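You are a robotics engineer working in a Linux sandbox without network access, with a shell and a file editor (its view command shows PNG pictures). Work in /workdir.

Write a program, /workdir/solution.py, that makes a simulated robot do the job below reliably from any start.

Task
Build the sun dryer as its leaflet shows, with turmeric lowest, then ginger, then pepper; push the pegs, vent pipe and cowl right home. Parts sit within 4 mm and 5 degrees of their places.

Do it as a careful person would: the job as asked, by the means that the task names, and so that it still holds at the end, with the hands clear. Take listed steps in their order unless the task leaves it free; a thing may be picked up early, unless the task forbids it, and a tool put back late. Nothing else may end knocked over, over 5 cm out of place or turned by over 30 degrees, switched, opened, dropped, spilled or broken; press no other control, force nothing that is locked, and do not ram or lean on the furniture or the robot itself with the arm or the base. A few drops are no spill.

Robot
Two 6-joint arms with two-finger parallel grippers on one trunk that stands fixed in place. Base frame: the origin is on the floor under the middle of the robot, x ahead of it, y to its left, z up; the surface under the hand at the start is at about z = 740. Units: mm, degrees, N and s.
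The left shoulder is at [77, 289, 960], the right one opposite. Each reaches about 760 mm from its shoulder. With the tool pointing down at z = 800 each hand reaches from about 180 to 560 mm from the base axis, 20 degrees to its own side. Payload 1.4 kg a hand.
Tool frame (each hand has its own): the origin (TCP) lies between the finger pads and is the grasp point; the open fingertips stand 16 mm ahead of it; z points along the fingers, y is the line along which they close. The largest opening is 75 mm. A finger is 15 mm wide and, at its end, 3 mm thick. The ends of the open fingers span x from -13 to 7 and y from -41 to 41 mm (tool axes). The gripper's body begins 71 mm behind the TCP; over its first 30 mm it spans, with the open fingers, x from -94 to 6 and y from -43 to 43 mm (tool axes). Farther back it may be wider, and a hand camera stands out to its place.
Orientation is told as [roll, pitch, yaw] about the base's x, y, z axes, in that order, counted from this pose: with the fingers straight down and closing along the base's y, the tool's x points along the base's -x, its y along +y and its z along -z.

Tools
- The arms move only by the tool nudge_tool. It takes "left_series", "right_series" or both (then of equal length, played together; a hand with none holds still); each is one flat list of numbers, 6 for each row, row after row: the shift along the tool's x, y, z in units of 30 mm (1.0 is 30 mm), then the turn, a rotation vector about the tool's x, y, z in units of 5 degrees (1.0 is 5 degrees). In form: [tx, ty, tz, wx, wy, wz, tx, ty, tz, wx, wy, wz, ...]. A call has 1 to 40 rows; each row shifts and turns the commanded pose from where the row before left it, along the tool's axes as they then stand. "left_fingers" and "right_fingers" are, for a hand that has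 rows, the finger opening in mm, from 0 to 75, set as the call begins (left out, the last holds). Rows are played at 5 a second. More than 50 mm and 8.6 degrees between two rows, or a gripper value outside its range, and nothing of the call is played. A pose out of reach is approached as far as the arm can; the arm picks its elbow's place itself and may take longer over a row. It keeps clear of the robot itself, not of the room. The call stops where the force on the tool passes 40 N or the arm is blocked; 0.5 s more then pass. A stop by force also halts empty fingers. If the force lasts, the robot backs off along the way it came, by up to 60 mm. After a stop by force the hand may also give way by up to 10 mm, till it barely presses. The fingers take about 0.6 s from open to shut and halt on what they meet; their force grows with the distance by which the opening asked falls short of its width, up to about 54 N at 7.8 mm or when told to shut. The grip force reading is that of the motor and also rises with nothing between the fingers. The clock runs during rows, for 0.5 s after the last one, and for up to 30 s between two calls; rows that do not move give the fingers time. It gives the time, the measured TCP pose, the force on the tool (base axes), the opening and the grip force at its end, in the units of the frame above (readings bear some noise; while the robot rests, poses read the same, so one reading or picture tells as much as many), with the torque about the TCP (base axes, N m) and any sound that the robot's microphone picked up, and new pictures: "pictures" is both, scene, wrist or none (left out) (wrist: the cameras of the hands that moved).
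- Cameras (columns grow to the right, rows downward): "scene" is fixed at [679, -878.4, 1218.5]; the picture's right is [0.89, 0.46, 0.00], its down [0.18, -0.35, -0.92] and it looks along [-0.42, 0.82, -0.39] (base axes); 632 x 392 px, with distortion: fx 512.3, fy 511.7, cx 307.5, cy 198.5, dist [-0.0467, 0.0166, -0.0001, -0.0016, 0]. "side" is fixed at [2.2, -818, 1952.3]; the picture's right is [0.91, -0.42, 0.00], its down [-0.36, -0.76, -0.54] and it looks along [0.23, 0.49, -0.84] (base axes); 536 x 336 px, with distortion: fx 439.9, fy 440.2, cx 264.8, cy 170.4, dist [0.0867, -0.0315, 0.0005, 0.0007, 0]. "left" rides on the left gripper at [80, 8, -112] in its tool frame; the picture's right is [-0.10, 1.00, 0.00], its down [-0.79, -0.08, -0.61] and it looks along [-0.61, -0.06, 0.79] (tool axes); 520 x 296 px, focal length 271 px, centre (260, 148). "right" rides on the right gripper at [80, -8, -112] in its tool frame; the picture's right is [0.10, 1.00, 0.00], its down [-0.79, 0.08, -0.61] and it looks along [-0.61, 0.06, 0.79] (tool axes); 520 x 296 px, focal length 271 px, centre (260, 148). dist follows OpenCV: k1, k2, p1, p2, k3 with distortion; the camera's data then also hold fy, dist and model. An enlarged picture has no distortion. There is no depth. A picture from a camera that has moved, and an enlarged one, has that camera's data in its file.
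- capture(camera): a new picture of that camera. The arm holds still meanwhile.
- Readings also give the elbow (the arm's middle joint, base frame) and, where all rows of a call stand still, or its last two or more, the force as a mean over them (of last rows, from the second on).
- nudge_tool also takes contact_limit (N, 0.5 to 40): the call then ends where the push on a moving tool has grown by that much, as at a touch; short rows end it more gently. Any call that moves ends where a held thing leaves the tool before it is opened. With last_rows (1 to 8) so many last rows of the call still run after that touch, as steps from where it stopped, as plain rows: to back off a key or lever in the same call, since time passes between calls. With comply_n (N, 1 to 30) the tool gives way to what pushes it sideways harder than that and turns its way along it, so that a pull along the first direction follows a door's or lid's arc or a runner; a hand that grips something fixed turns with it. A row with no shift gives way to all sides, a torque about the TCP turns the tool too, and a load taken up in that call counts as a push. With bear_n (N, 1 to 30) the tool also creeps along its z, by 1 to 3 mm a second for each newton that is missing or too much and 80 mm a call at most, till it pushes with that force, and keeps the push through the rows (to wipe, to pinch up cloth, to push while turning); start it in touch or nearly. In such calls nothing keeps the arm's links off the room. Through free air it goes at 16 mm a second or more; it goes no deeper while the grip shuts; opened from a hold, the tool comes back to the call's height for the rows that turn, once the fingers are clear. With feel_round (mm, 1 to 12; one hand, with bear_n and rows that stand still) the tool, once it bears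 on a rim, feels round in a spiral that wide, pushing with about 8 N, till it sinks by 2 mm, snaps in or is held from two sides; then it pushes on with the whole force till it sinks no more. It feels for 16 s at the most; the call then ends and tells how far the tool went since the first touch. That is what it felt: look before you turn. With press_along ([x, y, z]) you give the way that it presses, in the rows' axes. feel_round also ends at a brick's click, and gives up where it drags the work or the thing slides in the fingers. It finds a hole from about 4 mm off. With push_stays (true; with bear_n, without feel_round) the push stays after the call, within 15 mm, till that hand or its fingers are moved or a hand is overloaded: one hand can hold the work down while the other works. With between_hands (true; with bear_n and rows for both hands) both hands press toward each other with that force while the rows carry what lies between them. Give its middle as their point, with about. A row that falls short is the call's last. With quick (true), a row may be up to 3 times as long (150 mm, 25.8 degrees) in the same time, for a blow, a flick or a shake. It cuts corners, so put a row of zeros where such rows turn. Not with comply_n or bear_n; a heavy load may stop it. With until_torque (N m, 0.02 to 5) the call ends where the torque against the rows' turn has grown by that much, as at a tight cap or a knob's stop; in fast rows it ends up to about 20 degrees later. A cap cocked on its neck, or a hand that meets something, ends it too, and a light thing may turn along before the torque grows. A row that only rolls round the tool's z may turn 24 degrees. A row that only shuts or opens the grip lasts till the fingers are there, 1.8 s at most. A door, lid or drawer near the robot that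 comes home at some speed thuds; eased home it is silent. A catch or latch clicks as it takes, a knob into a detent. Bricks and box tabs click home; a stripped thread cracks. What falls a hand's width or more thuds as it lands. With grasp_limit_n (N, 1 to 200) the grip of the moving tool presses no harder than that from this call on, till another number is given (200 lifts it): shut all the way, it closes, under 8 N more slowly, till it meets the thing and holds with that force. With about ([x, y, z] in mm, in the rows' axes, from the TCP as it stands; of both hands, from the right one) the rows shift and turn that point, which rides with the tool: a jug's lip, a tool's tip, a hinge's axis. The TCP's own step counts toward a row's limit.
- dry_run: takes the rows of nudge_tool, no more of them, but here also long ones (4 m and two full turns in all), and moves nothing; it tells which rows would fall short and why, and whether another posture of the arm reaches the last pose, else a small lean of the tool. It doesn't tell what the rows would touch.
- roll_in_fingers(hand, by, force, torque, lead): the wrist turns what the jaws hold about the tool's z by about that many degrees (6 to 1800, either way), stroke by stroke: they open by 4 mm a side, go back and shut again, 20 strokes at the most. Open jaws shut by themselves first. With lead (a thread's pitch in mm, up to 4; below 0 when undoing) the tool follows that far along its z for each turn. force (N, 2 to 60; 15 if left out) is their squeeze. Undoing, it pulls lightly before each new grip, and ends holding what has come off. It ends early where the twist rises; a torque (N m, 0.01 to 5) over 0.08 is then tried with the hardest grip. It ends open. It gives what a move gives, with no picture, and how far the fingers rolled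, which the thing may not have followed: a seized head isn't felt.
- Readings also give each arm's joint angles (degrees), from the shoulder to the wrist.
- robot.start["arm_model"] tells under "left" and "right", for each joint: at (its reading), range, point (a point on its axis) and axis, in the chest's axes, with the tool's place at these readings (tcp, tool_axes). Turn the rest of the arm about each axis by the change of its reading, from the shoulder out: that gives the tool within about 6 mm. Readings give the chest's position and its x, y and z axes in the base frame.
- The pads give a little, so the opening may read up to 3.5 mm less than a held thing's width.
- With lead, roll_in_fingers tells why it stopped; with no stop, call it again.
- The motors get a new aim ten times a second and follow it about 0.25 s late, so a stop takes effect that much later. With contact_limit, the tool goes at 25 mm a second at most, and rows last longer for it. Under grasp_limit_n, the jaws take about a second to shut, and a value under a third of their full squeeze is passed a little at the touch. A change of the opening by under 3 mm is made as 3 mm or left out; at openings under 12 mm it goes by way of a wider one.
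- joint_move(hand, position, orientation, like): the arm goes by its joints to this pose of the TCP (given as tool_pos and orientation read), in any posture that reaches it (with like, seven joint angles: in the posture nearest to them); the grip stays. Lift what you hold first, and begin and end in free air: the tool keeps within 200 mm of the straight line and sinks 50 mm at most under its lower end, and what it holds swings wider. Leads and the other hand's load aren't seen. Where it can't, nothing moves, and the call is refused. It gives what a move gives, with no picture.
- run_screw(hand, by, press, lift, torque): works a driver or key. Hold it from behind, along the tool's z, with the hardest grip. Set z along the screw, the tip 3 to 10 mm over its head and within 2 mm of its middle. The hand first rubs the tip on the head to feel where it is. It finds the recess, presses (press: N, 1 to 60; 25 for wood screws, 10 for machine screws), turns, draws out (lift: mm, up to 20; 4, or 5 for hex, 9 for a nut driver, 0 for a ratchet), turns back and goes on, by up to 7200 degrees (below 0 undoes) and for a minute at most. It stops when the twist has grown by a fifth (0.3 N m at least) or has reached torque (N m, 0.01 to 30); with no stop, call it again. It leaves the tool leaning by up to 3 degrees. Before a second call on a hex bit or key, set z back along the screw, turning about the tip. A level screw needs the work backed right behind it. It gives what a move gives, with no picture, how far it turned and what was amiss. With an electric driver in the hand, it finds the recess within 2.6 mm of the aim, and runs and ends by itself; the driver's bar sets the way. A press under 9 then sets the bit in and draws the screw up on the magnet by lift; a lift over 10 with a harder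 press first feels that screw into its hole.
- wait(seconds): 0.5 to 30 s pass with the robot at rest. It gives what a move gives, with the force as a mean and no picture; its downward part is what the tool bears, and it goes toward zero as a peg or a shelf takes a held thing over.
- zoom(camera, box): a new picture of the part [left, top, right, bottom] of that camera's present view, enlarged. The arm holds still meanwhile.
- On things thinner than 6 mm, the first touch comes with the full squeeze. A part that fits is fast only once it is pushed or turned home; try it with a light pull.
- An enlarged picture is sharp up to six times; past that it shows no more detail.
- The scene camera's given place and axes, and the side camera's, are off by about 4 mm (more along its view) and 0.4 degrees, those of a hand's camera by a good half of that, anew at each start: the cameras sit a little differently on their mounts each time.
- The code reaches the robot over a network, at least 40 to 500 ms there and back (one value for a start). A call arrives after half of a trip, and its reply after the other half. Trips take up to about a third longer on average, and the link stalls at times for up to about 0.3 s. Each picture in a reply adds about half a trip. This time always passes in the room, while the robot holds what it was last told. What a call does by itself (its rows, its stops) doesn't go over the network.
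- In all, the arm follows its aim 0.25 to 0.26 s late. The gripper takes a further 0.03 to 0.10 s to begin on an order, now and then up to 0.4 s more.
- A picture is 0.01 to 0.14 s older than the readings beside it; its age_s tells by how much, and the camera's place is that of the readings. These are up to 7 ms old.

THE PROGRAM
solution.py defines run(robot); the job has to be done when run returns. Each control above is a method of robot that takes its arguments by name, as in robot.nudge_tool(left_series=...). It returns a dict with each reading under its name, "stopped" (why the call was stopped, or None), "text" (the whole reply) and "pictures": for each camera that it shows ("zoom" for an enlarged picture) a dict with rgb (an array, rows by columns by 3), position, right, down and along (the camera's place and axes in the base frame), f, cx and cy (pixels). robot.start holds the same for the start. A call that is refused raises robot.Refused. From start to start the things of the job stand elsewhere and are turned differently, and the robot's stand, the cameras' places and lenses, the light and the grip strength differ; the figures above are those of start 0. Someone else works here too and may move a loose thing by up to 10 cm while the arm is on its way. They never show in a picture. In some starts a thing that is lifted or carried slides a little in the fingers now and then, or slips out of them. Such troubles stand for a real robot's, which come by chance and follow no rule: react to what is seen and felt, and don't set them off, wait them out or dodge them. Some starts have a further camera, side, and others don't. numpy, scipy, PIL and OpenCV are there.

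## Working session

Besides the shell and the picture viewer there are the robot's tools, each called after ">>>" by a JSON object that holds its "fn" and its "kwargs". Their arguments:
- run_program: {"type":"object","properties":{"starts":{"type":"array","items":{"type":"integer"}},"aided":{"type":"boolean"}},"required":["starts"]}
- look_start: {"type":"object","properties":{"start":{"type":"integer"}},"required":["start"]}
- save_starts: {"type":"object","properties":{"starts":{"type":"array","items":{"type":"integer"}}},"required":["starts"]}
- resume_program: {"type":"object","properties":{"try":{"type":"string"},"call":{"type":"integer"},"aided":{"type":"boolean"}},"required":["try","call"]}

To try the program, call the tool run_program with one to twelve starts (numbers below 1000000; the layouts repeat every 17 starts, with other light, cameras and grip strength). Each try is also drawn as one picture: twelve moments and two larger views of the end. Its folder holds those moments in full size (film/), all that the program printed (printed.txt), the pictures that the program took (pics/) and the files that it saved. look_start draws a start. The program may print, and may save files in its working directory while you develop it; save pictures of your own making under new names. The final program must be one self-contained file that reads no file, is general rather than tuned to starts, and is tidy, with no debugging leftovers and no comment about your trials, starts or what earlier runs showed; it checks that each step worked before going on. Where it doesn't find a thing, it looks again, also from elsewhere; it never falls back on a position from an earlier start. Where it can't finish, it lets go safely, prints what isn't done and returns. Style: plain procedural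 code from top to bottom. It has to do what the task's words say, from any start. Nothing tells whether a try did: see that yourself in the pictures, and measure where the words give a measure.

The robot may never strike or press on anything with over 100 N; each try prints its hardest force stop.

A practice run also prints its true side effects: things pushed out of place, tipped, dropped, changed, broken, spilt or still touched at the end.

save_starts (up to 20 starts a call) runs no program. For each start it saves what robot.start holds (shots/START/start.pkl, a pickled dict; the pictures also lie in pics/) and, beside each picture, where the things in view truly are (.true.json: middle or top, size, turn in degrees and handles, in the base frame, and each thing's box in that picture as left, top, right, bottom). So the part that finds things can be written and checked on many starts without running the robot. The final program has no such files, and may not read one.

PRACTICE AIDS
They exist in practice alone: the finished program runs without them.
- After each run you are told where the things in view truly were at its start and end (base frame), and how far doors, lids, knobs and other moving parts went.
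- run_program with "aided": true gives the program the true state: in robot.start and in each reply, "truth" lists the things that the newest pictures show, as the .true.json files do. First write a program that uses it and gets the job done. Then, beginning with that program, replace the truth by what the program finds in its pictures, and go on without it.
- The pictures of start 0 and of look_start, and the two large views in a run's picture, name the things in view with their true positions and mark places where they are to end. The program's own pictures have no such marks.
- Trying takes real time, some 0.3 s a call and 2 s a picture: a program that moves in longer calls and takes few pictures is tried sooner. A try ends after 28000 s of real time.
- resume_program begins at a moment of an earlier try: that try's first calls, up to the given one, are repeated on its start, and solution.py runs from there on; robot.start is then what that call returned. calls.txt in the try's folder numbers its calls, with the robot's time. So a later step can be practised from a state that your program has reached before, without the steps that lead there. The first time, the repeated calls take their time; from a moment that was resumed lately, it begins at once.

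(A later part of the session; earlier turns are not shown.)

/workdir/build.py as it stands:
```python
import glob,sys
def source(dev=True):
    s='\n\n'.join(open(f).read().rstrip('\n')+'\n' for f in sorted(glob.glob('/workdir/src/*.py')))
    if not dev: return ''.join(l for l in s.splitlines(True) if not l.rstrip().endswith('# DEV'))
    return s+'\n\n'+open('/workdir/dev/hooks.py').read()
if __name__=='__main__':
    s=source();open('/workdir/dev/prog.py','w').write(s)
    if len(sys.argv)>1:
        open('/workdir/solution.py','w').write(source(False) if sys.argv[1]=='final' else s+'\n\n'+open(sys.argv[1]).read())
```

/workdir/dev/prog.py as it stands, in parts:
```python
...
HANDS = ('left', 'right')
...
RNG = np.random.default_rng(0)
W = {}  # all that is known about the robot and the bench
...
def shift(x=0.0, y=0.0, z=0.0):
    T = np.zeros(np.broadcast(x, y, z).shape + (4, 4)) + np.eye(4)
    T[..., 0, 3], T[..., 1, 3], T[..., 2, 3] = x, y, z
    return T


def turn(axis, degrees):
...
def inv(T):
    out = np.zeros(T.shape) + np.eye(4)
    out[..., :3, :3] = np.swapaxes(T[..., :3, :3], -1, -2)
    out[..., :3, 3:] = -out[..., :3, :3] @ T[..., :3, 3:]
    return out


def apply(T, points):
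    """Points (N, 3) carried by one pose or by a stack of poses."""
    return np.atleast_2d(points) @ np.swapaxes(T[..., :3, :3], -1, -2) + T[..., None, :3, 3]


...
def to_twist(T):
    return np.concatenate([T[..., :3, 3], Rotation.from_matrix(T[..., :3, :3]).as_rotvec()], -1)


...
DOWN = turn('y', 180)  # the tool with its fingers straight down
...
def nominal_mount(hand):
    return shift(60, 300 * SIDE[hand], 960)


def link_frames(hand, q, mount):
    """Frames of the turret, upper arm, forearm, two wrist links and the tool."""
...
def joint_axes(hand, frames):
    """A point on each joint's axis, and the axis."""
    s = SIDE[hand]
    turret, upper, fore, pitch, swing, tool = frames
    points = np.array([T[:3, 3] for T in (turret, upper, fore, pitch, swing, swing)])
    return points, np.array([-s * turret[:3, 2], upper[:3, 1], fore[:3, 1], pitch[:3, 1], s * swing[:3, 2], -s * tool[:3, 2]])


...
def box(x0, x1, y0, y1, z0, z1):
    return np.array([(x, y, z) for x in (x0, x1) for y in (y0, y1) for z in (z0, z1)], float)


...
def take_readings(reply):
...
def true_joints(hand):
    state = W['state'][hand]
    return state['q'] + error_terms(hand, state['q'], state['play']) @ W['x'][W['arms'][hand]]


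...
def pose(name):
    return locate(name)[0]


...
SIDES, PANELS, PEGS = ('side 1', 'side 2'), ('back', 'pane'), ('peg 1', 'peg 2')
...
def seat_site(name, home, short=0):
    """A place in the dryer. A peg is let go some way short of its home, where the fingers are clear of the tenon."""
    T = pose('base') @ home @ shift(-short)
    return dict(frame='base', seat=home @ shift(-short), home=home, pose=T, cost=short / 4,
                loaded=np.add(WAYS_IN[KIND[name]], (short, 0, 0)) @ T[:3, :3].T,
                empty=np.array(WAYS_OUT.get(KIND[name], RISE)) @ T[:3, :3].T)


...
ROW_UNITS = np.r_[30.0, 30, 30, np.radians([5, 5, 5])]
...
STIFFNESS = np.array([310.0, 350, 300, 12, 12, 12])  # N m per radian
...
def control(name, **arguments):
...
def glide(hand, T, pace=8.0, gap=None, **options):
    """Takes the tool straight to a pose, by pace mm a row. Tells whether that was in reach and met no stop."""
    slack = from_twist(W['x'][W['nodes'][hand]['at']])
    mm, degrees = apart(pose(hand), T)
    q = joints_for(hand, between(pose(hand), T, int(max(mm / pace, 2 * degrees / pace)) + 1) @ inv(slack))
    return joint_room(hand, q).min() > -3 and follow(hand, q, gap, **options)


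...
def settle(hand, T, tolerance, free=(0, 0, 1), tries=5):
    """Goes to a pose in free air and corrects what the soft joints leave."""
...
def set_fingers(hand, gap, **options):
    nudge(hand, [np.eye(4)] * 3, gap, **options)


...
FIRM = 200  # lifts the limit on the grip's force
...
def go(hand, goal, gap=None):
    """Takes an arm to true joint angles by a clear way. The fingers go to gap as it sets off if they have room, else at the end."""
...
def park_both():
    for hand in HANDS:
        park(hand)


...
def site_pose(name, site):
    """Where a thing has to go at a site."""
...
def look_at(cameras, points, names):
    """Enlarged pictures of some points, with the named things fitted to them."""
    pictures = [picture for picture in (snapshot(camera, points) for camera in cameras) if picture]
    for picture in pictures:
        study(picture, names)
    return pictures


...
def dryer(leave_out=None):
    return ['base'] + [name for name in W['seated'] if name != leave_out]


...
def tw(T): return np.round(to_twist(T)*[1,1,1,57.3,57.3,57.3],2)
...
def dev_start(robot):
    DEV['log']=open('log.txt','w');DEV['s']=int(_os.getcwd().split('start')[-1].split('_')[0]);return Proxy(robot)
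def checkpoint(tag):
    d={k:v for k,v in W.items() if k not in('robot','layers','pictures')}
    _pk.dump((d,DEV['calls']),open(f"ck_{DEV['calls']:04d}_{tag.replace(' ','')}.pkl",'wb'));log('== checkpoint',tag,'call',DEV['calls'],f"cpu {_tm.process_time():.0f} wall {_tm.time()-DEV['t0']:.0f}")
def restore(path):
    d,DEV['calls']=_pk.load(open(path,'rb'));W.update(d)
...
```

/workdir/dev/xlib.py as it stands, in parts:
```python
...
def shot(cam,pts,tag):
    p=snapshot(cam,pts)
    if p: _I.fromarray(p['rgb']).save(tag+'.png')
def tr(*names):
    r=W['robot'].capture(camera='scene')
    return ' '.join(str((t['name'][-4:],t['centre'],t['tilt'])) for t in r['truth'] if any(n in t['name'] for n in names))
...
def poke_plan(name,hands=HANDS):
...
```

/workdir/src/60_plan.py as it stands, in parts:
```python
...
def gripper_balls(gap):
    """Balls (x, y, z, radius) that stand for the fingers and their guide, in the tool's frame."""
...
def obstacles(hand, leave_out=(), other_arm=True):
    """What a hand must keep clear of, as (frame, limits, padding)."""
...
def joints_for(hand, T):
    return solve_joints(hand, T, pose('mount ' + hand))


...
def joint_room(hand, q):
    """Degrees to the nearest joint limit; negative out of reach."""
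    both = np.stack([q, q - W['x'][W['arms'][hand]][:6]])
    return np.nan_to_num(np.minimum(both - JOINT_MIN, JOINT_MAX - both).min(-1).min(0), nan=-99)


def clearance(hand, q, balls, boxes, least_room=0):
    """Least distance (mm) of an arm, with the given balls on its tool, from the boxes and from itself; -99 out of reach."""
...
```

```bash
cd /workdir; cat > dev/x2.py <<'E'
exec(open('/workdir/dev/xlib.py').read())
def ramp2(jobs,forces,each=None):
    S={}
    for hand,(point,d) in jobs.items():
        p,a=joint_axes(hand,link_frames(hand,true_joints(hand),pose('mount '+hand)))
        S[hand]=(W['state'][hand]['q'].copy(),np.degrees((a*np.cross((point-p)/1000,d)).sum(1)/STIFFNESS),pose(hand))
    last=0
    for f in forces:
        n=2+int(abs(f-last)/3);args={}
        for hand,(q0,lead,T0) in S.items():
            P=link_frames(hand,q0+np.r_[np.linspace(last,f,n+1),f,f,f,f][:,None]*lead,nominal_mount(hand))[5]
            args[hand+'_series']=(to_twist(inv(P[:-1])@P[1:])/ROW_UNITS).ravel().tolist()
        last=f
        r=control('nudge_tool',**args)
        print('f',f,*[(h[0],round(float(np.dot(r[h+'_ft_force'],-jobs[h][1])),1),r[h+'_ft_force'],np.round((pose(h)-S[h][2])[:3,3],1).tolist()) for h in S],'snaps',W['snaps'],r.get('heard'),r['stopped'],tr('peg'))
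        if each: each(f)
        if r['stopped']: break
def run(robot):
    W['robot']=robot=dev_start(robot)
    restore('/workdir/runs/046_start273/ck_0594_pipe.pkl');take_readings(robot.start)
    park_both();jobs={};plans={}
    for name in PEGS:
        hand=HANDS[int(pose(name)[1,3]<pose('base')[1,3])]
        _,P,S=poke_plan(name,[hand]);plans[hand]=(name,P)
        go(hand,joints_for(hand,shift(z=25)@S@shift(-14)@P),0)
        settle(hand,S@shift(-14)@P,1.2)
        look_at([hand,'scene'],apply(S,box(-40,40,-35,35,-20,20)),dryer())
        S=site_pose(name,seat_site(name,W['seated'][name]))
        settle(hand,S@shift(-6)@P,0.7,(0,0,0))
        jobs[hand]=(apply(S,(-18,0,0))[0],S[:3,0])
    for hand,(name,P) in plans.items():
        S=site_pose(name,seat_site(name,W['seated'][name]))
        glide(hand,S@shift(1.5)@P,2)
    checkpoint('poke')
    def each(f):
        if f in(4,16,28,40,52):
            for hand,(name,P) in plans.items():
                shot(hand,apply(pose(name),box(-40,40,-35,35,-20,20)),f'{hand}{f}')
    ramp2(jobs,[4,8,12,16,20,24,28,32,36,40,44,48,52],each)
E
python3 build.py dev/x2.py; tail -3 runs/046_start273/calls.txt | cut -c1-200; sed -n 592,596p runs/046_start273/calls.txt | cut -c1-200
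```

```text
703 948.0 s nudge_tool
704 954.6 s nudge_tool
705 954.7 s capture
592 791.7 s nudge_tool
593 791.8 s zoom
594 791.9 s zoom
595 799.3 s nudge_tool
596 808.0 s nudge_tool
```

>>> {"fn": "resume_program", "kwargs": {"try": "046_start273", "call": 594, "aided": true}}

```text
start 273: the program ran to its end; ended at 851 s after 51 calls; force stops 0; side effects: sd peg is still touched; picture: runs/047_start273/film.png
truly, at the start (base frame, mm): slate dryer base middle [485.0, -80.0, 760.0], turned 69.0 degrees; dryer side middle [609.0, -291.0, 832.0], turned -112.0 degrees; dryer side middle [590.0, -338.0, 832.0], turned 68.0 degrees; black back panel middle [566.0, -398.0, 814.0], turned -22.0 degrees; turmeric tray middle [337.0, 176.0, 749.0], turned 162.0 degrees; ginger tray middle [501.0, 157.0, 749.0], turned -86.0 degrees; pepper tray middle [385.0, 371.0, 749.0], turned 82.0 degrees; framed front pane middle [547.0, -444.0, 814.0], turned -22.0 degrees; glazed dryer roof middle [356.0, -403.0, 754.0], turned -97.0 degrees; roof peg middle [291.0, 32.0, 747.0], turned 11.0 degrees; roof peg middle [318.0, -119.0, 747.0], turned -176.0 degrees; black vent pipe middle [617.0, 193.0, 754.0], turned -61.0 degrees; vent cowl middle [601.0, 283.0, 754.0], turned -101.0 degrees; panel holder middle [579.0, -365.0, 756.0], turned -112.0 degrees
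truly, at the end (base frame, mm): slate dryer base middle [484.0, -78.0, 760.0], turned 69.0 degrees; dryer side middle [513.0, -3.0, 841.0], turned -111.0 degrees; dryer side middle [458.0, -141.0, 848.0], turned 69.0 degrees; black back panel middle [539.0, -94.0, 827.0], turned 68.0 degrees; turmeric tray middle [485.0, -76.0, 804.0], turned 69.0 degrees; ginger tray middle [485.0, -73.0, 836.0], turned -112.0 degrees; pepper tray middle [486.0, -71.0, 867.0], turned -112.0 degrees; framed front pane middle [431.0, -52.0, 827.0], turned 68.0 degrees; glazed dryer roof middle [486.0, -68.0, 904.0], turned -111.0 degrees; roof peg middle [456.0, -143.0, 912.0], turned 65.0 degrees; roof peg middle [517.0, 9.0, 904.0], turned -111.0 degrees; black vent pipe middle [301.0, -157.0, 754.0], turned -57.0 degrees; vent cowl middle [601.0, 283.0, 754.0], turned -101.0 degrees; panel holder middle [579.0, -365.0, 756.0], turned -112.0 degrees; sun dryer leaflet middle [768.0, 39.0, 873.0], turned -92.0 degrees
 18. 52.]
f 4 ('r', 1.2, [-1.0, -0.9, 0.3], [0.2, 1.0, 1.0]) ('l', 1.3, [-3.1, 2.6, -1.2], [-1.9, -2.4, 4.1]) snaps 0 None None (' peg', [455.0, -157.0, 904.0], 0) (' peg', [513.0, -4.0, 904.0], 1)
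f 8 ('r', 5.3, [-1.5, -5.1, 1.7], [-0.0, 1.6, 0.9]) ('l', 4.2, [0.3, 4.4, -0.9], [-3.2, -3.6, 2.8]) snaps 0 None None (' peg', [455.0, -157.0, 904.0], 0) (' peg', [513.0, -4.0, 904.0], 1)
f 12 ('r', 9.0, [-5.7, -7.4, 1.8], [-0.1, 1.9, 1.1]) ('l', 8.7, [4.8, 7.5, -0.4], [-3.9, -4.7, 4.3]) snaps 0 None None (' peg', [455.0, -157.0, 904.0], 0) (' peg', [513.0, -4.0, 904.0], 1)
f 16 ('r', 9.7, [-4.6, -8.6, -1.1], [-0.3, 2.4, 1.5]) ('l', 12.5, [7.9, 10.4, 0.1], [-6.1, -5.4, 3.2]) snaps 0 None None (' peg', [455.0, -157.0, 904.0], 0) (' peg', [513.0, -4.0, 904.0], 1)
f 20 ('r', 3.5, [0.8, -4.1, -2.1], [-2.8, 6.9, 2.9]) ('l', 1.5, [4.5, -0.1, -0.5], [-24.3, -19.7, 20.4]) snaps 0 None None (' peg', [457.0, -153.0, 904.0], 2) (' peg', [515.0, 1.0, 904.0], 0)
f 24 ('r', 5.4, [-1.0, -5.4, -1.8], [-2.7, 8.3, 3.9]) ('l', 0.7, [1.6, 0.1, 0.4], [-30.5, -23.6, 24.4]) snaps 0 None None (' peg', [457.0, -152.0, 905.0], 3) (' peg', [515.0, 1.0, 904.0], 0)
f 28 ('r', 6.4, [1.1, -7.3, -1.5], [-2.7, 10.5, 5.7]) ('l', -0.8, [-3.2, 0.4, -0.1], [-34.8, -26.7, 28.7]) snaps 0 None None (' peg', [457.0, -151.0, 907.0], 3) (' peg', [515.0, 3.0, 904.0], 1)
f 32 ('r', 6.9, [-1.2, -6.9, 0.6], [-3.2, 12.3, 8.0]) ('l', 1.3, [0.7, 1.1, 1.9], [-40.6, -29.8, 33.6]) snaps 0 None None (' peg', [457.0, -149.0, 909.0], 4) (' peg', [516.0, 5.0, 904.0], 2)
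f 36 ('r', 5.8, [0.2, -6.3, 0.2], [-3.5, 13.2, 8.7]) ('l', -0.9, [-3.0, 0.2, 0.1], [-45.8, -32.4, 36.7]) snaps 0 None None (' peg', [457.0, -148.0, 910.0], 5) (' peg', [516.0, 5.0, 904.0], 2)
f 40 ('r', 7.2, [1.1, -8.1, -1.5], [-3.8, 14.1, 9.3]) ('l', 0.4, [-0.7, 0.7, 0.0], [-51.0, -35.9, 41.4]) snaps 0 None None (' peg', [457.0, -148.0, 910.0], 5) (' peg', [516.0, 6.0, 904.0], 2)
f 44 ('r', 7.4, [1.5, -8.5, -1.7], [-4.1, 15.0, 10.6]) ('l', 1.5, [2.9, 0.5, 0.1], [-56.2, -38.6, 45.3]) snaps 0 None None (' peg', [456.0, -147.0, 911.0], 5) (' peg', [516.0, 6.0, 904.0], 2)
f 48 ('r', 9.7, [-1.1, -10.0, 0.5], [-4.8, 17.4, 11.7]) ('l', 1.3, [1.7, 0.7, 0.2], [-60.9, -41.3, 50.5]) snaps 0 None None (' peg', [456.0, -145.0, 912.0], 7) (' peg', [517.0, 8.0, 904.0], 3)
f 52 ('r', 9.9, [-1.1, -10.2, 0.9], [-8.6, 20.9, 14.4]) ('l', -0.5, [-1.0, -0.2, -0.9], [-65.7, -43.4, 52.1]) snaps 0 None None (' peg', [456.0, -143.0, 912.0], 7) (' peg', [517.0, 9.0, 904.0], 3)
```

```bash
cd /workdir; head -3 runs/047_start273/printed.txt | cut -c1-200; python3 - <<'E'
s=open('dev/x2.py').read()
s=s[:s.index('def run(robot)')]
s+='''
def grip_plan(name,hand):
    S=site_pose(name,seat_site(name,W['seated'][name]));n=6000
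    tilt,roll=RNG.uniform(10,90,n),RNG.choice((0,90,180,270),n)
    P=turn('x',RNG.choice((0,90,-90),n))@shift(-11,0,0)@turn('y',-tilt)@turn('z',RNG.choice((0,180),n))@DOWN@shift(z=4-16)
    boxes=obstacles(hand,[name],False)
    q=[joints_for(hand,S@shift(x)@P) for x in(-25,0,6)]
    room=np.min([joint_room(hand,x) for x in q],0);gap=np.min([clearance(hand,x,gripper_balls(24),boxes) for x in q[:2]],0)
    ang=np.degrees(np.arccos(P[:,0,2]))
    c=np.where((room>8)&(gap>0.5),ang/10+20/np.maximum(room,1),1e9);k=c.argmin()
    print('grip',name,hand,round(c[k],1),'off axis',round(ang[k]),'room',round(room[k]),'gap',round(gap[k],1),tw(P[k]));return P[k],S
def run(robot):
    W['robot']=robot=dev_start(robot)
    restore('/workdir/runs/046_start273/ck_0594_pipe.pkl');take_readings(robot.start)
    park_both();jobs={};plans={}
    for name in PEGS:
        hand=HANDS[int(pose(name)[1,3]<pose('base')[1,3])]
        P,S=grip_plan(name,hand);plans[hand]=(name,P)
        go(hand,joints_for(hand,shift(z=15)@S@shift(-25)@P),26)
        settle(hand,S@shift(-22)@P,1.2)
        look_at([hand,'scene'],apply(S,box(-40,40,-35,35,-20,20)),dryer())
        S=site_pose(name,seat_site(name,W['seated'][name]))
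        settle(hand,S@shift(-16)@P,0.7,(0,0,0));glide(hand,S@P,3);settle(hand,S@P,0.7,(0,0,0))
        set_fingers(hand,0,grasp_limit_n=FIRM);set_fingers(hand,0);print(hand,W['state'][hand]['gap'],tr('peg'))
        jobs[hand]=(apply(S,(-11,0,0))[0],S[:3,0])
    checkpoint('poke')
    def each(f):
        if f in(4,16,28,40,52):
            for hand,(name,P) in plans.items():
                shot(hand,apply(pose(name),box(-40,40,-35,35,-20,20)),f'{hand}{f}')
    ramp2(jobs,[4,8,12,16,20,24,28,32,36,40,44,48,52],each)
'''
open('dev/x2.py','w').write(s)
E
python3 build.py dev/x2.py
```

```text
poke (np.float64(2.6135161899332635), 'right') [ 16.   5.  85. -13. 341.]
poke (np.float64(4.13278751768523), 'left') [14.  4. 70. 18. 52.]
f 4 ('r', 1.2, [-1.0, -0.9, 0.3], [0.2, 1.0, 1.0]) ('l', 1.3, [-3.1, 2.6, -1.2], [-1.9, -2.4, 4.1]) snaps 0 None None (' peg', [455.0, -157.0, 904.0], 0) (' peg', [513.0, -4.0, 904.0], 1)
```

>>> {"fn": "resume_program", "kwargs": {"try": "046_start273", "call": 594, "aided": true}}

```text
start 273: the program crashed; ended at 814 s after 13 calls; force stops 0; side effects: sd peg is still touched; picture: runs/048_start273/film.png
truly, at the start (base frame, mm): slate dryer base middle [485.0, -80.0, 760.0], turned 69.0 degrees; dryer side middle [609.0, -291.0, 832.0], turned -112.0 degrees; dryer side middle [590.0, -338.0, 832.0], turned 68.0 degrees; black back panel middle [566.0, -398.0, 814.0], turned -22.0 degrees; turmeric tray middle [337.0, 176.0, 749.0], turned 162.0 degrees; ginger tray middle [501.0, 157.0, 749.0], turned -86.0 degrees; pepper tray middle [385.0, 371.0, 749.0], turned 82.0 degrees; framed front pane middle [547.0, -444.0, 814.0], turned -22.0 degrees; glazed dryer roof middle [356.0, -403.0, 754.0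], turned -97.0 degrees; roof peg middle [291.0, 32.0, 747.0], turned 11.0 degrees; roof peg middle [318.0, -119.0, 747.0], turned -176.0 degrees; black vent pipe middle [617.0, 193.0, 754.0], turned -61.0 degrees; vent cowl middle [601.0, 283.0, 754.0], turned -101.0 degrees; panel holder middle [579.0, -365.0, 756.0], turned -112.0 degrees
truly, at the end (base frame, mm): slate dryer base middle [485.0, -80.0, 760.0], turned 69.0 degrees; dryer side middle [511.0, -10.0, 840.0], turned -111.0 degrees; dryer side middle [458.0, -150.0, 840.0], turned 69.0 degrees; black back panel middle [540.0, -100.0, 822.0], turned 69.0 degrees; turmeric tray middle [484.0, -81.0, 799.0], turned 69.0 degrees; ginger tray middle [484.0, -80.0, 831.0], turned -111.0 degrees; pepper tray middle [484.0, -81.0, 863.0], turned -111.0 degrees; framed front pane middle [431.0, -59.0, 822.0], turned 69.0 degrees; glazed dryer roof middle [485.0, -79.0, 899.0], turned -110.0 degrees; roof peg middle [455.0, -157.0, 904.0], turned 69.0 degrees; roof peg middle [514.0, -1.0, 904.0], turned -110.0 degrees; black vent pipe middle [301.0, -157.0, 754.0], turned -57.0 degrees; vent cowl middle [601.0, 283.0, 754.0], turned -101.0 degrees; panel holder middle [579.0, -365.0, 756.0], turned -112.0 degrees; red handwheel middle [360.0, 525.0, 748.0], turned -90.0 degrees; sun dryer leaflet middle [768.0, 39.0, 873.0], turned -92.0 degrees
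grip peg 1 right 6.1 off axis 57 room 42 gap 0.5 [-17.61   0.    10.02   0.   146.59   0.  ]
right 13.1 (' peg', [455.0, -157.0, 904.0], 2) (' peg', [514.0, -1.0, 904.0], 0)
grip peg 2 left 1000000000.0 off axis 39 room -99 gap -99.0 [-20.3    0.     7.59   0.   129.23   0.  ]
Traceback (most recent call last):
  File "solution.py", line 2532, in run
    go(hand,joints_for(hand,shift(z=15)@S@shift(-25)@P),26)
    ~~^^^^^^^^^^^^^^^^^^^^^^^^^^^^^^^^^^^^^^^^^^^^^^^^^^^^^
  File "solution.py", line 1778, in go
    raise Setback('no clear way was found')
<run_path>.Setback: no clear way was found
```

```bash
cd /workdir; python3 - <<'E'
s=open('dev/x2.py').read()
s=s[:s.index('def grip_plan')]
s+='''
def poke2(name,hand,at):
    S=site_pose(name,seat_site(name,W['seated'][name]))
    n=6000;tilt,yaw,roll=RNG.uniform((30,-25,0),(95,25,360),(n,3)).T
    P=shift(-19.2,0,1)@turn('z',yaw)@turn('y',-tilt)@turn('z',roll)@DOWN@shift(-1,0,-16)
    tips=apply(P,box(-5,7,-3,3,16,16));lead=tips[np.arange(n),tips[...,0].argmax(1)]
    P=shift(*at)@shift(-19.2-lead[:,0],-lead[:,1]*.7,-lead[:,2]*.7)@P
    boxes=obstacles(hand,[name],False)
    q=[joints_for(hand,S@shift(x)@P) for x in(-25,-2,6)]
    room=np.min([joint_room(hand,x) for x in q],0);gap=np.min([clearance(hand,x,gripper_balls(0),boxes) for x in q[:2]],0)
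    c=np.where((room>5)&(gap>1),np.degrees(np.arccos(P[:,0,2]))/10+30/np.maximum(room,1),1e9);k=c.argmin()
    print('poke',hand,np.round([c[k],room[k],gap[k],tilt[k],yaw[k],roll[k]]));return P[k],S
def run(robot):
    W['robot']=robot=dev_start(robot)
    restore('/workdir/runs/046_start273/ck_0594_pipe.pkl');take_readings(robot.start)
    park_both();jobs={};plans={}
    for name in PEGS:
        hand=HANDS[int(pose(name)[1,3]<pose('base')[1,3])];at=np.array((0,0,-0.5) if hand=='right' else (18,0,-34))
        P,S=poke2(name,hand,at);plans[hand]=(name,P)
        go(hand,joints_for(hand,S@shift(-25)@P),0)
        settle(hand,S@shift(-14)@P,1.2)
        look_at([hand,'scene'],apply(S,box(-40,40,-35,35,-20,20)),dryer())
        S=site_pose(name,seat_site(name,W['seated'][name]))
        settle(hand,S@shift(-6)@P,0.7,(0,0,0))
        jobs[hand]=(apply(S,at+(-18,0,0))[0],S[:3,0])
    for hand,(name,P) in plans.items():
        S=site_pose(name,seat_site(name,W['seated'][name]))
        glide(hand,S@shift(1.5)@P,2)
    checkpoint('poke')
    def each(f):
        if f in(4,16,28,40,52):
            for hand,(name,P) in plans.items():
                shot(hand,apply(pose(name),box(-40,40,-35,35,-40,20)),f'{hand}{f}')
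    ramp2(jobs,[4,8,12,16,20,24,28,32,36,40,44,48,52],each)
'''
open('dev/x2.py','w').write(s)
E
python3 build.py dev/x2.py
```

```text
(no output)
```

>>> {"fn": "resume_program", "kwargs": {"try": "046_start273", "call": 594, "aided": true}}

```text
start 273: the program ran to its end; ended at 853 s after 54 calls; force stops 1, the hardest at 42 N; side effects: sd side is still touched; sd peg is still touched; picture: runs/049_start273/film.png
truly, at the start (base frame, mm): slate dryer base middle [485.0, -80.0, 760.0], turned 69.0 degrees; dryer side middle [609.0, -291.0, 832.0], turned -112.0 degrees; dryer side middle [590.0, -338.0, 832.0], turned 68.0 degrees; black back panel middle [566.0, -398.0, 814.0], turned -22.0 degrees; turmeric tray middle [337.0, 176.0, 749.0], turned 162.0 degrees; ginger tray middle [501.0, 157.0, 749.0], turned -86.0 degrees; pepper tray middle [385.0, 371.0, 749.0], turned 82.0 degrees; framed front pane middle [547.0, -444.0, 814.0], turned -22.0 degrees; glazed dryer roof middle [356.0, -403.0, 754.0], turned -97.0 degrees; roof peg middle [291.0, 32.0, 747.0], turned 11.0 degrees; roof peg middle [318.0, -119.0, 747.0], turned -176.0 degrees; black vent pipe middle [617.0, 193.0, 754.0], turned -61.0 degrees; vent cowl middle [601.0, 283.0, 754.0], turned -101.0 degrees; panel holder middle [579.0, -365.0, 756.0], turned -112.0 degrees
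truly, at the end (base frame, mm): slate dryer base middle [485.0, -80.0, 760.0], turned 69.0 degrees; dryer side middle [511.0, -10.0, 840.0], turned -111.0 degrees; dryer side middle [459.0, -149.0, 840.0], turned 70.0 degrees; black back panel middle [540.0, -100.0, 822.0], turned 69.0 degrees; turmeric tray middle [485.0, -81.0, 799.0], turned 69.0 degrees; ginger tray middle [485.0, -80.0, 831.0], turned -111.0 degrees; pepper tray middle [485.0, -79.0, 863.0], turned -111.0 degrees; framed front pane middle [431.0, -59.0, 822.0], turned 69.0 degrees; glazed dryer roof middle [485.0, -79.0, 899.0], turned -110.0 degrees; roof peg middle [456.0, -155.0, 904.0], turned 70.0 degrees; roof peg middle [514.0, -1.0, 904.0], turned -110.0 degrees; black vent pipe middle [301.0, -157.0, 754.0], turned -57.0 degrees; vent cowl middle [601.0, 283.0, 754.0], turned -101.0 degrees; sun dryer leaflet middle [768.0, 39.0, 873.0], turned -92.0 degrees; panel holder middle [579.0, -365.0, 756.0], turned -112.0 degrees
514.0, -2.0, 905.0], 0)
f 8 ('r', 4.0, [-1.2, -3.8, 0.2], [-0.5, 2.6, 0.8]) ('l', 7.5, [6.1, 5.7, -1.1], [-2.7, -2.4, -0.6]) snaps 0 None None (' peg', [456.0, -156.0, 904.0], 0) (' peg', [514.0, -2.0, 905.0], 0)
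f 12 ('r', 7.8, [-4.6, -6.6, 0.3], [-0.0, 3.4, 0.9]) ('l', 11.7, [7.8, 9.6, -0.9], [-2.3, -3.5, 0.9]) snaps 0 None None (' peg', [456.0, -156.0, 904.0], 0) (' peg', [514.0, -2.0, 905.0], 0)
f 16 ('r', 9.5, [-2.4, -9.3, -0.4], [-0.3, 3.8, 1.3]) ('l', 10.1, [-1.3, 11.3, -0.7], [-3.4, -4.2, 0.5]) snaps 0 None None (' peg', [456.0, -156.0, 904.0], 1) (' peg', [514.0, -2.0, 905.0], 0)
f 20 ('r', 13.6, [-2.9, -13.5, -5.2], [-0.5, 5.3, 2.0]) ('l', 12.8, [-0.6, 13.9, 0.6], [-4.2, -4.7, 0.4]) snaps 0 None None (' peg', [456.0, -155.0, 904.0], 1) (' peg', [514.0, -1.0, 905.0], 0)
f 24 ('r', 15.6, [-1.7, -16.1, -1.0], [-0.7, 6.0, 1.8]) ('l', 15.3, [0.6, 16.1, 0.2], [-3.9, -5.7, 0.4]) snaps 0 None None (' peg', [456.0, -155.0, 904.0], 1) (' peg', [515.0, -1.0, 905.0], 0)
f 28 ('r', 19.4, [-6.4, -18.3, -2.5], [-0.7, 6.8, 2.2]) ('l', 22.9, [10.9, 20.3, -0.7], [-4.8, -6.8, 0.8]) snaps 0 None None (' peg', [456.0, -155.0, 904.0], 1) (' peg', [514.0, -1.0, 904.0], 0)
f 32 ('r', 20.7, [-6.9, -19.5, -0.2], [-0.9, 7.3, 2.1]) ('l', 24.9, [10.2, 22.8, -1.3], [-4.9, -7.8, 0.6]) snaps 0 None None (' peg', [456.0, -155.0, 904.0], 1) (' peg', [515.0, -1.0, 904.0], 0)
f 36 ('r', 23.2, [-6.5, -22.3, -3.6], [-1.3, 8.0, 2.7]) ('l', 28.2, [11.7, 25.7, -1.5], [-6.3, -8.6, 0.4]) snaps 0 None None (' peg', [456.0, -155.0, 905.0], 1) (' peg', [514.0, -1.0, 904.0], 0)
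f 40 ('r', 27.2, [-7.4, -26.3, -1.9], [-1.3, 8.6, 2.9]) ('l', 32.8, [14.1, 29.7, -2.2], [-7.0, -9.4, -0.2]) snaps 0 None None (' peg', [456.0, -155.0, 905.0], 1) (' peg', [514.0, -1.0, 904.0], 0)
f 44 ('r', 29.4, [-6.6, -29.0, -1.2], [-1.7, 9.6, 3.1]) ('l', 30.3, [5.2, 30.5, -2.0], [-7.5, -10.3, 0.4]) snaps 0 None None (' peg', [456.0, -154.0, 905.0], 2) (' peg', [514.0, 0.0, 904.0], 0)
f 48 ('r', 33.6, [-11.9, -31.4, -1.2], [-1.6, 10.4, 3.4]) ('l', 37.4, [16.1, 33.9, -0.3], [-7.2, -11.3, 0.5]) snaps 0 None None (' peg', [456.0, -154.0, 905.0], 2) (' peg', [515.0, 0.0, 904.0], 0)
f 52 ('r', 8.5, [-3.0, -7.9, 0.6], [1.7, 6.0, -0.4]) ('l', 8.5, [0.8, 8.8, -0.1], [-2.6, -6.7, -5.0]) snaps 0 None stopped in row 2 (left hand): the force on the tool passed its limit at 42 N (the readings are from after the stop); the commanded pose is now the measured one (' peg', [456.0, -155.0, 904.0], 1) (' peg', [514.0, -1.0, 904.0], 0)
```

```bash
cd /workdir; cat runs/04[0-6]*/log.txt | grep -o 'heard[^|]*' | cut -c1-60 | sort | uniq -c | sort -rn | head; python3 - <<'E'
s=open('dev/x2.py').read()
s=s.replace('def run(robot):','''def grip_plan(name,hand):
    S=site_pose(name,seat_site(name,W['seated'][name]));n=6000
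    tilt=RNG.uniform(10,90,n)
    P=shift(-9,0,RNG.uniform(0,4,n))@turn('y',-tilt)@turn('z',RNG.choice((0,180),n))@DOWN@shift(-1,0,4-16)
    boxes=obstacles(hand,[name],False)
    q=[joints_for(hand,S@shift(x)@P) for x in(-25,0,6)]
    room=np.min([joint_room(hand,x) for x in q],0);gap=np.min([clearance(hand,x,gripper_balls(24),boxes) for x in q[:2]],0)
    ang=np.degrees(np.arccos(P[:,0,2]))
    c=np.where((room>8)&(gap>0.8),ang/10+20/np.maximum(room,1),1e9);k=c.argmin()
    print('grip',name,hand,round(c[k],1),'off axis',round(ang[k]),'room',round(room[k]),'gap',round(gap[k],1),tw(P[k]));return P[k],S
def run(robot):''')
s=s.replace("P,S=poke2(name,hand,at);","P,S=poke2(name,hand,at) if hand=='left' else grip_plan(name,hand);")
s=s.replace("S@shift(-25)@P),0)","S@shift(-25)@P),0 if hand=='left' else 26)")
s=s.replace("glide(hand,S@shift(1.5)@P,2)","glide(hand,S@shift(1.5*(hand=='left'))@P,2)\n    set_fingers('right',0,grasp_limit_n=FIRM);set_fingers('right',0);print(W['state']['right']['gap'])")
s=s.replace("[4,8,12,16,20,24,28,32,36,40,44,48,52]","[6,12,18,24,30,36,42,48,52]")
open('dev/x2.py','w').write(s)
E
python3 build.py dev/x2.py
```

```text
     60 heard: snap
```

>>> {"fn": "resume_program", "kwargs": {"try": "046_start273", "call": 594, "aided": true}}

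```text
start 273: the program ran to its end; ended at 846 s after 39 calls; force stops 1, the hardest at 42 N; side effects: sd side is still touched; sd peg is still touched; picture: runs/050_start273/film.png
truly, at the start (base frame, mm): slate dryer base middle [485.0, -80.0, 760.0], turned 69.0 degrees; dryer side middle [609.0, -291.0, 832.0], turned -112.0 degrees; dryer side middle [590.0, -338.0, 832.0], turned 68.0 degrees; black back panel middle [566.0, -398.0, 814.0], turned -22.0 degrees; turmeric tray middle [337.0, 176.0, 749.0], turned 162.0 degrees; ginger tray middle [501.0, 157.0, 749.0], turned -86.0 degrees; pepper tray middle [385.0, 371.0, 749.0], turned 82.0 degrees; framed front pane middle [547.0, -444.0, 814.0], turned -22.0 degrees; glazed dryer roof middle [356.0, -403.0, 754.0], turned -97.0 degrees; roof peg middle [291.0, 32.0, 747.0], turned 11.0 degrees; roof peg middle [318.0, -119.0, 747.0], turned -176.0 degrees; black vent pipe middle [617.0, 193.0, 754.0], turned -61.0 degrees; vent cowl middle [601.0, 283.0, 754.0], turned -101.0 degrees; panel holder middle [579.0, -365.0, 756.0], turned -112.0 degrees
truly, at the end (base frame, mm): slate dryer base middle [485.0, -80.0, 760.0], turned 69.0 degrees; dryer side middle [511.0, -10.0, 840.0], turned -111.0 degrees; dryer side middle [459.0, -150.0, 840.0], turned 69.0 degrees; black back panel middle [540.0, -100.0, 822.0], turned 69.0 degrees; turmeric tray middle [485.0, -81.0, 799.0], turned 70.0 degrees; ginger tray middle [485.0, -80.0, 831.0], turned -111.0 degrees; pepper tray middle [485.0, -80.0, 863.0], turned -110.0 degrees; framed front pane middle [431.0, -59.0, 822.0], turned 69.0 degrees; glazed dryer roof middle [485.0, -79.0, 899.0], turned -111.0 degrees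; roof peg middle [457.0, -156.0, 904.0], turned 69.0 degrees; roof peg middle [515.0, -1.0, 904.0], turned -110.0 degrees; black vent pipe middle [301.0, -157.0, 754.0], turned -57.0 degrees; vent cowl middle [601.0, 283.0, 754.0], turned -101.0 degrees; sun dryer leaflet middle [768.0, 39.0, 873.0], turned -92.0 degrees; panel holder middle [579.0, -365.0, 756.0], turned -112.0 degrees
grip peg 1 right 3.2 off axis 18 room 14 gap 3.1 [-20.13   0.     8.02   0.   107.71   0.  ]
poke left [  4.  16.   1.  66.   7. 186.]
12.9
f 6 ('r', 4.5, [0.0, -4.8, -0.5], [-0.3, 1.8, 0.7]) ('l', 5.7, [3.2, 4.9, -0.4], [-1.6, -2.2, -0.5]) snaps 0 None None (' peg', [456.0, -157.0, 904.0], 1) (' peg', [514.0, -3.0, 904.0], 0)
f 12 ('r', 7.1, [-0.3, -7.5, -2.6], [-0.5, 2.6, 1.7]) ('l', 7.4, [-0.6, 8.2, -1.9], [-3.3, -3.3, 0.2]) snaps 0 None None (' peg', [456.0, -157.0, 905.0], 1) (' peg', [514.0, -2.0, 905.0], 1)
f 18 ('r', 10.2, [-1.6, -10.3, -1.9], [-0.3, 3.9, 1.7]) ('l', 11.4, [-0.2, 12.3, -2.2], [-4.0, -4.4, 0.3]) snaps 0 None None (' peg', [456.0, -157.0, 905.0], 1) (' peg', [514.0, -2.0, 905.0], 2)
f 24 ('r', 14.6, [-5.9, -13.4, -4.2], [-0.4, 5.2, 2.3]) ('l', 17.5, [6.2, 16.4, -3.3], [-4.8, -5.8, 0.8]) snaps 0 None None (' peg', [457.0, -156.0, 905.0], 1) (' peg', [514.0, -2.0, 905.0], 3)
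f 30 ('r', 18.9, [-9.6, -16.6, -4.6], [0.2, 6.3, 3.4]) ('l', 22.1, [6.9, 21.0, -3.4], [-5.9, -6.7, 0.7]) snaps 0 None None (' peg', [457.0, -156.0, 906.0], 1) (' peg', [514.0, -1.0, 905.0], 3)
f 36 ('r', 22.2, [-5.4, -21.7, -3.2], [0.1, 7.5, 4.5]) ('l', 28.5, [13.3, 25.4, -2.3], [-6.7, -8.2, 0.3]) snaps 0 None None (' peg', [457.0, -155.0, 906.0], 1) (' peg', [515.0, -1.0, 905.0], 3)
f 42 ('r', 26.7, [-7.1, -25.9, -3.4], [0.1, 8.8, 5.6]) ('l', 32.6, [14.5, 29.4, -3.0], [-7.6, -9.5, 0.7]) snaps 0 None None (' peg', [458.0, -155.0, 907.0], 1) (' peg', [515.0, 0.0, 905.0], 2)
f 48 ('r', 30.8, [-9.8, -29.2, -3.9], [0.2, 10.6, 7.0]) ('l', 37.3, [14.9, 34.2, -3.3], [-8.7, -10.3, 0.7]) snaps 0 None None (' peg', [458.0, -154.0, 908.0], 1) (' peg', [515.0, 0.0, 905.0], 1)
f 52 ('r', 6.8, [-1.5, -6.7, 0.7], [-0.2, 5.9, 0.6]) ('l', 10.7, [7.3, 8.7, -0.6], [-4.1, -5.8, -5.3]) snaps 0 None stopped in row 2 (left hand): the force on the tool passed its limit at 42 N (the readings are from after the stop); the commanded pose is now the measured one (' peg', [457.0, -156.0, 904.0], 2) (' peg', [515.0, -1.0, 904.0], 0)
```

```bash
cd /workdir; for r in runs/03[3-9]* runs/04[0-6]*; do [ -f $r/log.txt ] || continue; s=$(grep -h '^SETBACK' $r/log.txt | cut -c9-62 | sort | uniq -c | awk '{$1=$1};1' | tr '\n' ';' | cut -c1-230); [ -n "$s" ] && echo "${r#runs/}: $s"; done; ls -d runs/03[3-9]* runs/04[0-6]* | wc -l
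```

```text
033_start19: 5 cowl the cowl was not where it had been seen;1 pane the pane was not where it had been seen;
033_start20: 1 cowl the cowl was not where it had been seen;4 ginger not found: ginger;1 roof the roof was not where it had been seen;
033_start21: 1 cowl the cowl was not where it had been seen;2 turmeric no clear way was found;
033_start24: 5 cowl the cowl was not where it had been seen;
033_start27: 1 ginger the arm was stopped on its way;5 peg 2 no grasp was found that serves both where it lie;
033_start31: 6 ginger no clear way was found;
035_start102: 3 peg 2 the peg 2 was not where it had been seen;
035_start103: 1 back with this grip, the place for the back is out of;
035_start108: 1 side 1 the side 1 slid in the fingers;
035_start110: 1 turmeric the turmeric was not where it had been seen;
035_start111: 4 pane not found: pane;1 pane the arm was stopped on its way;1 pepper the pepper was not where it had been seen;
035_start112: 1 peg 2 no grasp was found that serves both where it lie;5 peg 2 the base was not where it had been seen;
035_start115: 6 pipe no grasp was found that serves both where it lies;
038_start128: 1 cowl the cowl was not where it had been seen;1 pane let fall;1 pipe let fall;1 side 1 let fall;
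039_start129: 1 peg 2 something holds the arm up;
039_start132: 2 back no grasp was found that serves both where it lies;1 back not found: back;1 back the back slipped out of the fingers;2 back with this grip, the place for the back is out of;
039_start137: 1 pepper the pepper was not where it had been seen;
039_start138: 1 peg 2 a pose is out of reach;4 peg 2 no grasp was found that serves both where it lie;1 peg 2 the peg 2 was not where it had been seen;
039_start140: 1 pane with this grip, the place for the pane is out of;
039_start142: 1 turmeric the turmeric was not where it had been seen;
041_start209: 1 pane the pane slipped out of the fingers;1 peg 1 no clear way was found;
041_start217: 1 side 1 something holds the arm up;
042_start210: 1 side 1 let fall;
042_start211: 1 side 2 let fall;6 side 2 no grasp was found that serves both where it li;
042_start215: 1 back let fall;1 peg 2 let fall;1 peg 2 the peg 2 was not where it had been seen;1 roof let fall;2 roof no grasp was found that serves both where it lies;1 side 1 the side 1 slid in the fingers;3 side 2 the side 2 would not go in
042_start216: 1 side 1 let fall;1 side 1 the side 1 was not where it had been seen;6 side 2 no grasp was found that serves both where it li;1 side 2 the side 2 was not where it had been seen;
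042_start218: 1 back let fall;6 back no grasp was found that serves both where it lies;1 pipe let fall;1 pipe something holds the arm up;
043_start227: 1 pepper the pepper was not where it had been seen;
043_start228: 1 back the back was not where it had been seen;1 pepper the arm was stopped on its way;
043_start229: 1 side 1 with this grip, the place for the side 1 is out;
043_start233: 1 pepper the pepper was not where it had been seen;1 turmeric no clear way was found;
043_start235: 1 peg 2 the arm was stopped on its way;
043_start236: 1 turmeric the turmeric was not where it had been seen;
043_start237: 7 peg 2 no grasp was found that serves both where it lie;
044_start111: 1 turmeric the turmeric slipped out of the fingers;
044_start112: 1 ginger the arm was stopped on its way;
044_start237: 6 side 1 no grasp was found that serves both where it li;1 side 1 something holds the arm up;
045_start239: 1 ginger the ginger was not where it had been seen;
045_start240: 1 pepper the arm was stopped on its way;
045_start241: 1 pepper the pepper was not where it had been seen;
045_start271: 1 pepper the pepper slipped out of the fingers;
046_start245: 1 side 1 the base was not where it had been seen;
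046_start247: 1 last the peg 2 did not come to sit in its place;9 peg 2 no grasp was found that serves both where it lie;1 peg 2 the peg 2 was not where it had been seen;1 side 2 the base was not where it had been seen;
046_start272: 1 ginger the ginger was not where it had been seen;5 peg 2 no clear way was found;3 peg 2 the peg 2 was not where it had been seen;
75
```

```bash
cd /workdir; for r in 033_start27 035_start111 039_start132 041_start209 043_start228 043_start235 044_start111 044_start112 045_start240 045_start271 039_start129 041_start217; do echo "== $r"; grep -n -E 'STOPPED|^SETBACK|^PLAN' runs/$r/log.txt | grep -B2 -m1 -E 'SETBACK.*(stopped on|slipped out|holds the arm)' | cut -c1-330; grep -h -o 'thud[^|]*' runs/$r/log.txt | head -2;  done
```

```text
== 033_start27
1094:PLAN ginger left 13.83 base [ 25.25 -45.7   25.93 179.77  -0.    -9.42]
1133:  [314] 491s nudge_tool left n20 116.9mm pos[486.3, 288.1, 821.0] F[-1.9, 0.3, -0.1] gap0.0 g43.9  STOPPED stopped in row 6 (left hand): the held thing left the tool; the commanded pose is now the measured one || stopped in row 6 (left hand): the held thing left the tool; the commanded pose is now the measured one
1134:SETBACK ginger the arm was stopped on its way
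== 035_start111
1321:PLAN pane right 26.70 base [ 12.8   -0.   127.     0.   120.01  -0.  ]
1360:  [393] 608s nudge_tool right n18 320.7mm pos[509.3, -447.0, 941.7] F[1.6, -1.3, -2.1] gap0.0 g41.0  STOPPED stopped in row 7 (right hand): the held thing left the tool; the commanded pose is now the measured one || stopped in row 7 (right hand): the held thing left the tool; the commanded pose is now the measured one
1361:SETBACK pane the arm was stopped on its way
== 039_start132
1846:PLAN back left 25.42 base [  41.71   -0.    125.85 -145.63    0.    105.81]
1871:  [440] 1008s nudge_tool left n3 19.4mm pos[544.3, -121.0, 892.0] F[3.4, -1.0, -1.5] gap0.0 g41.6  STOPPED stopped in row 3 (left hand): the held thing left the tool; the commanded pose is now the measured one || stopped in row 3 (left hand): the held thing left the tool; the commanded pose is now the measured one
1883:SETBACK back the back slipped out of the fingers
== 041_start209
1179:PLAN pane right 24.87 base [ 12.8   -0.   127.     0.   120.01  -0.  ]
1218:  [321] 484s nudge_tool right n3 13.2mm pos[461.1, -422.1, 906.6] F[0.6, 0.1, -2.1] gap0.0 g38.2  STOPPED stopped in row 1 (right hand): the held thing left the tool; the commanded pose is now the measured one || stopped in row 1 (right hand): the held thing left the tool; the commanded pose is now the measured one
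1232:SETBACK pane the pane slipped out of the fingers
== 043_start228
1277:PLAN pepper left 19.41 base [-51.71  45.7   25.41   0.   162.01  -0.  ]
1313:  [354] 635s nudge_tool left n20 367.3mm pos[400.0, 299.1, 838.9] F[0.1, -0.4, -0.6] gap0.0 g41.8  STOPPED stopped in row 7 (left hand): the held thing left the tool; the commanded pose is now the measured one || stopped in row 7 (left hand): the held thing left the tool; the commanded pose is now the measured one
1314:SETBACK pepper the arm was stopped on its way
== 043_start235
1668:PLAN peg 2 right 36.47 base [ -9.     7.35  20.19 116.41 116.41 -20.53]
1719:  [483] 750s nudge_tool right n13 78.3mm pos[283.2, -55.0, 867.0] F[1.8, 2.5, -1.7] gap0.0 g42.2  STOPPED stopped in row 10 (right hand): the held thing left the tool; the commanded pose is now the measured one || stopped in row 10 (right hand): the held thing left the tool; the commanded pose is now the measured one
1720:SETBACK peg 2 the arm was stopped on its way
== 044_start111
674:PLAN turmeric left 14.77 base [ -3.71 -45.7   25.41   0.   162.01   0.  ]
706:  [193] 318s nudge_tool left n5 28.4mm pos[332.8, 290.6, 807.4] F[0.2, -0.7, -1.5] gap0.0 g43.5  STOPPED stopped in row 4 (left hand): the held thing left the tool; the commanded pose is now the measured one || stopped in row 4 (left hand): the held thing left the tool; the commanded pose is now the measured one
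720:SETBACK turmeric the turmeric slipped out of the fingers
== 044_start112
979:PLAN ginger left 13.91 base [ 25.25 -45.7   25.93 179.77  -0.    -9.42]
1025:  [299] 424s nudge_tool left n28 198.8mm pos[437.2, 243.2, 846.6] F[0.8, 0.8, -0.4] gap0.0 g43.6  STOPPED stopped in row 13 (left hand): the held thing left the tool; the commanded pose is now the measured one || stopped in row 13 (left hand): the held thing left the tool; the commanded pose is now the measured one
1026:SETBACK ginger the arm was stopped on its way
== 045_start240
1137:PLAN pepper left 12.66 base [ -0.   -45.7   26.     0.   180.01   0.  ]
1194:  [304] 507s nudge_tool left n17 303.0mm pos[452.2, 360.8, 868.7] F[0.2, -0.6, 0.3] gap0.0 g45.0  STOPPED stopped in row 8 (left hand): the held thing left the tool; the commanded pose is now the measured one || stopped in row 8 (left hand): the held thing left the tool; the commanded pose is now the measured one
1195:SETBACK pepper the arm was stopped on its way
== 045_start271
1735:PLAN pepper left 12.46 base [ -1.25 -45.7   25.93   0.   174.01   0.  ]
1786:  [468] 647s nudge_tool left n5 29.5mm pos[480.9, 359.1, 801.8] F[0.6, -0.5, -2.5] gap0.0 g39.9  STOPPED stopped in row 4 (left hand): the held thing left the tool; the commanded pose is now the measured one || stopped in row 4 (left hand): the held thing left the tool; the commanded pose is now the measured one
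1800:SETBACK pepper the pepper slipped out of the fingers
== 039_start129
1609:PLAN peg 1 left 34.29 base [  -9.     -7.35   20.19 -116.41 -116.41  -20.53]
1924:PLAN peg 2 left 33.51 base [  -9.      7.35   20.19  116.41 -116.41   20.53]
2071:SETBACK peg 2 something holds the arm up
== 041_start217
329:PLAN cowl left 15.12 None [ -3.27   0.88  24.25  20.25 153.84  -4.49]
419:PLAN side 1 right 28.37 base [  -5.74   -0.    148.19 -171.68    0.    -54.13]
452:SETBACK side 1 something holds the arm up
```

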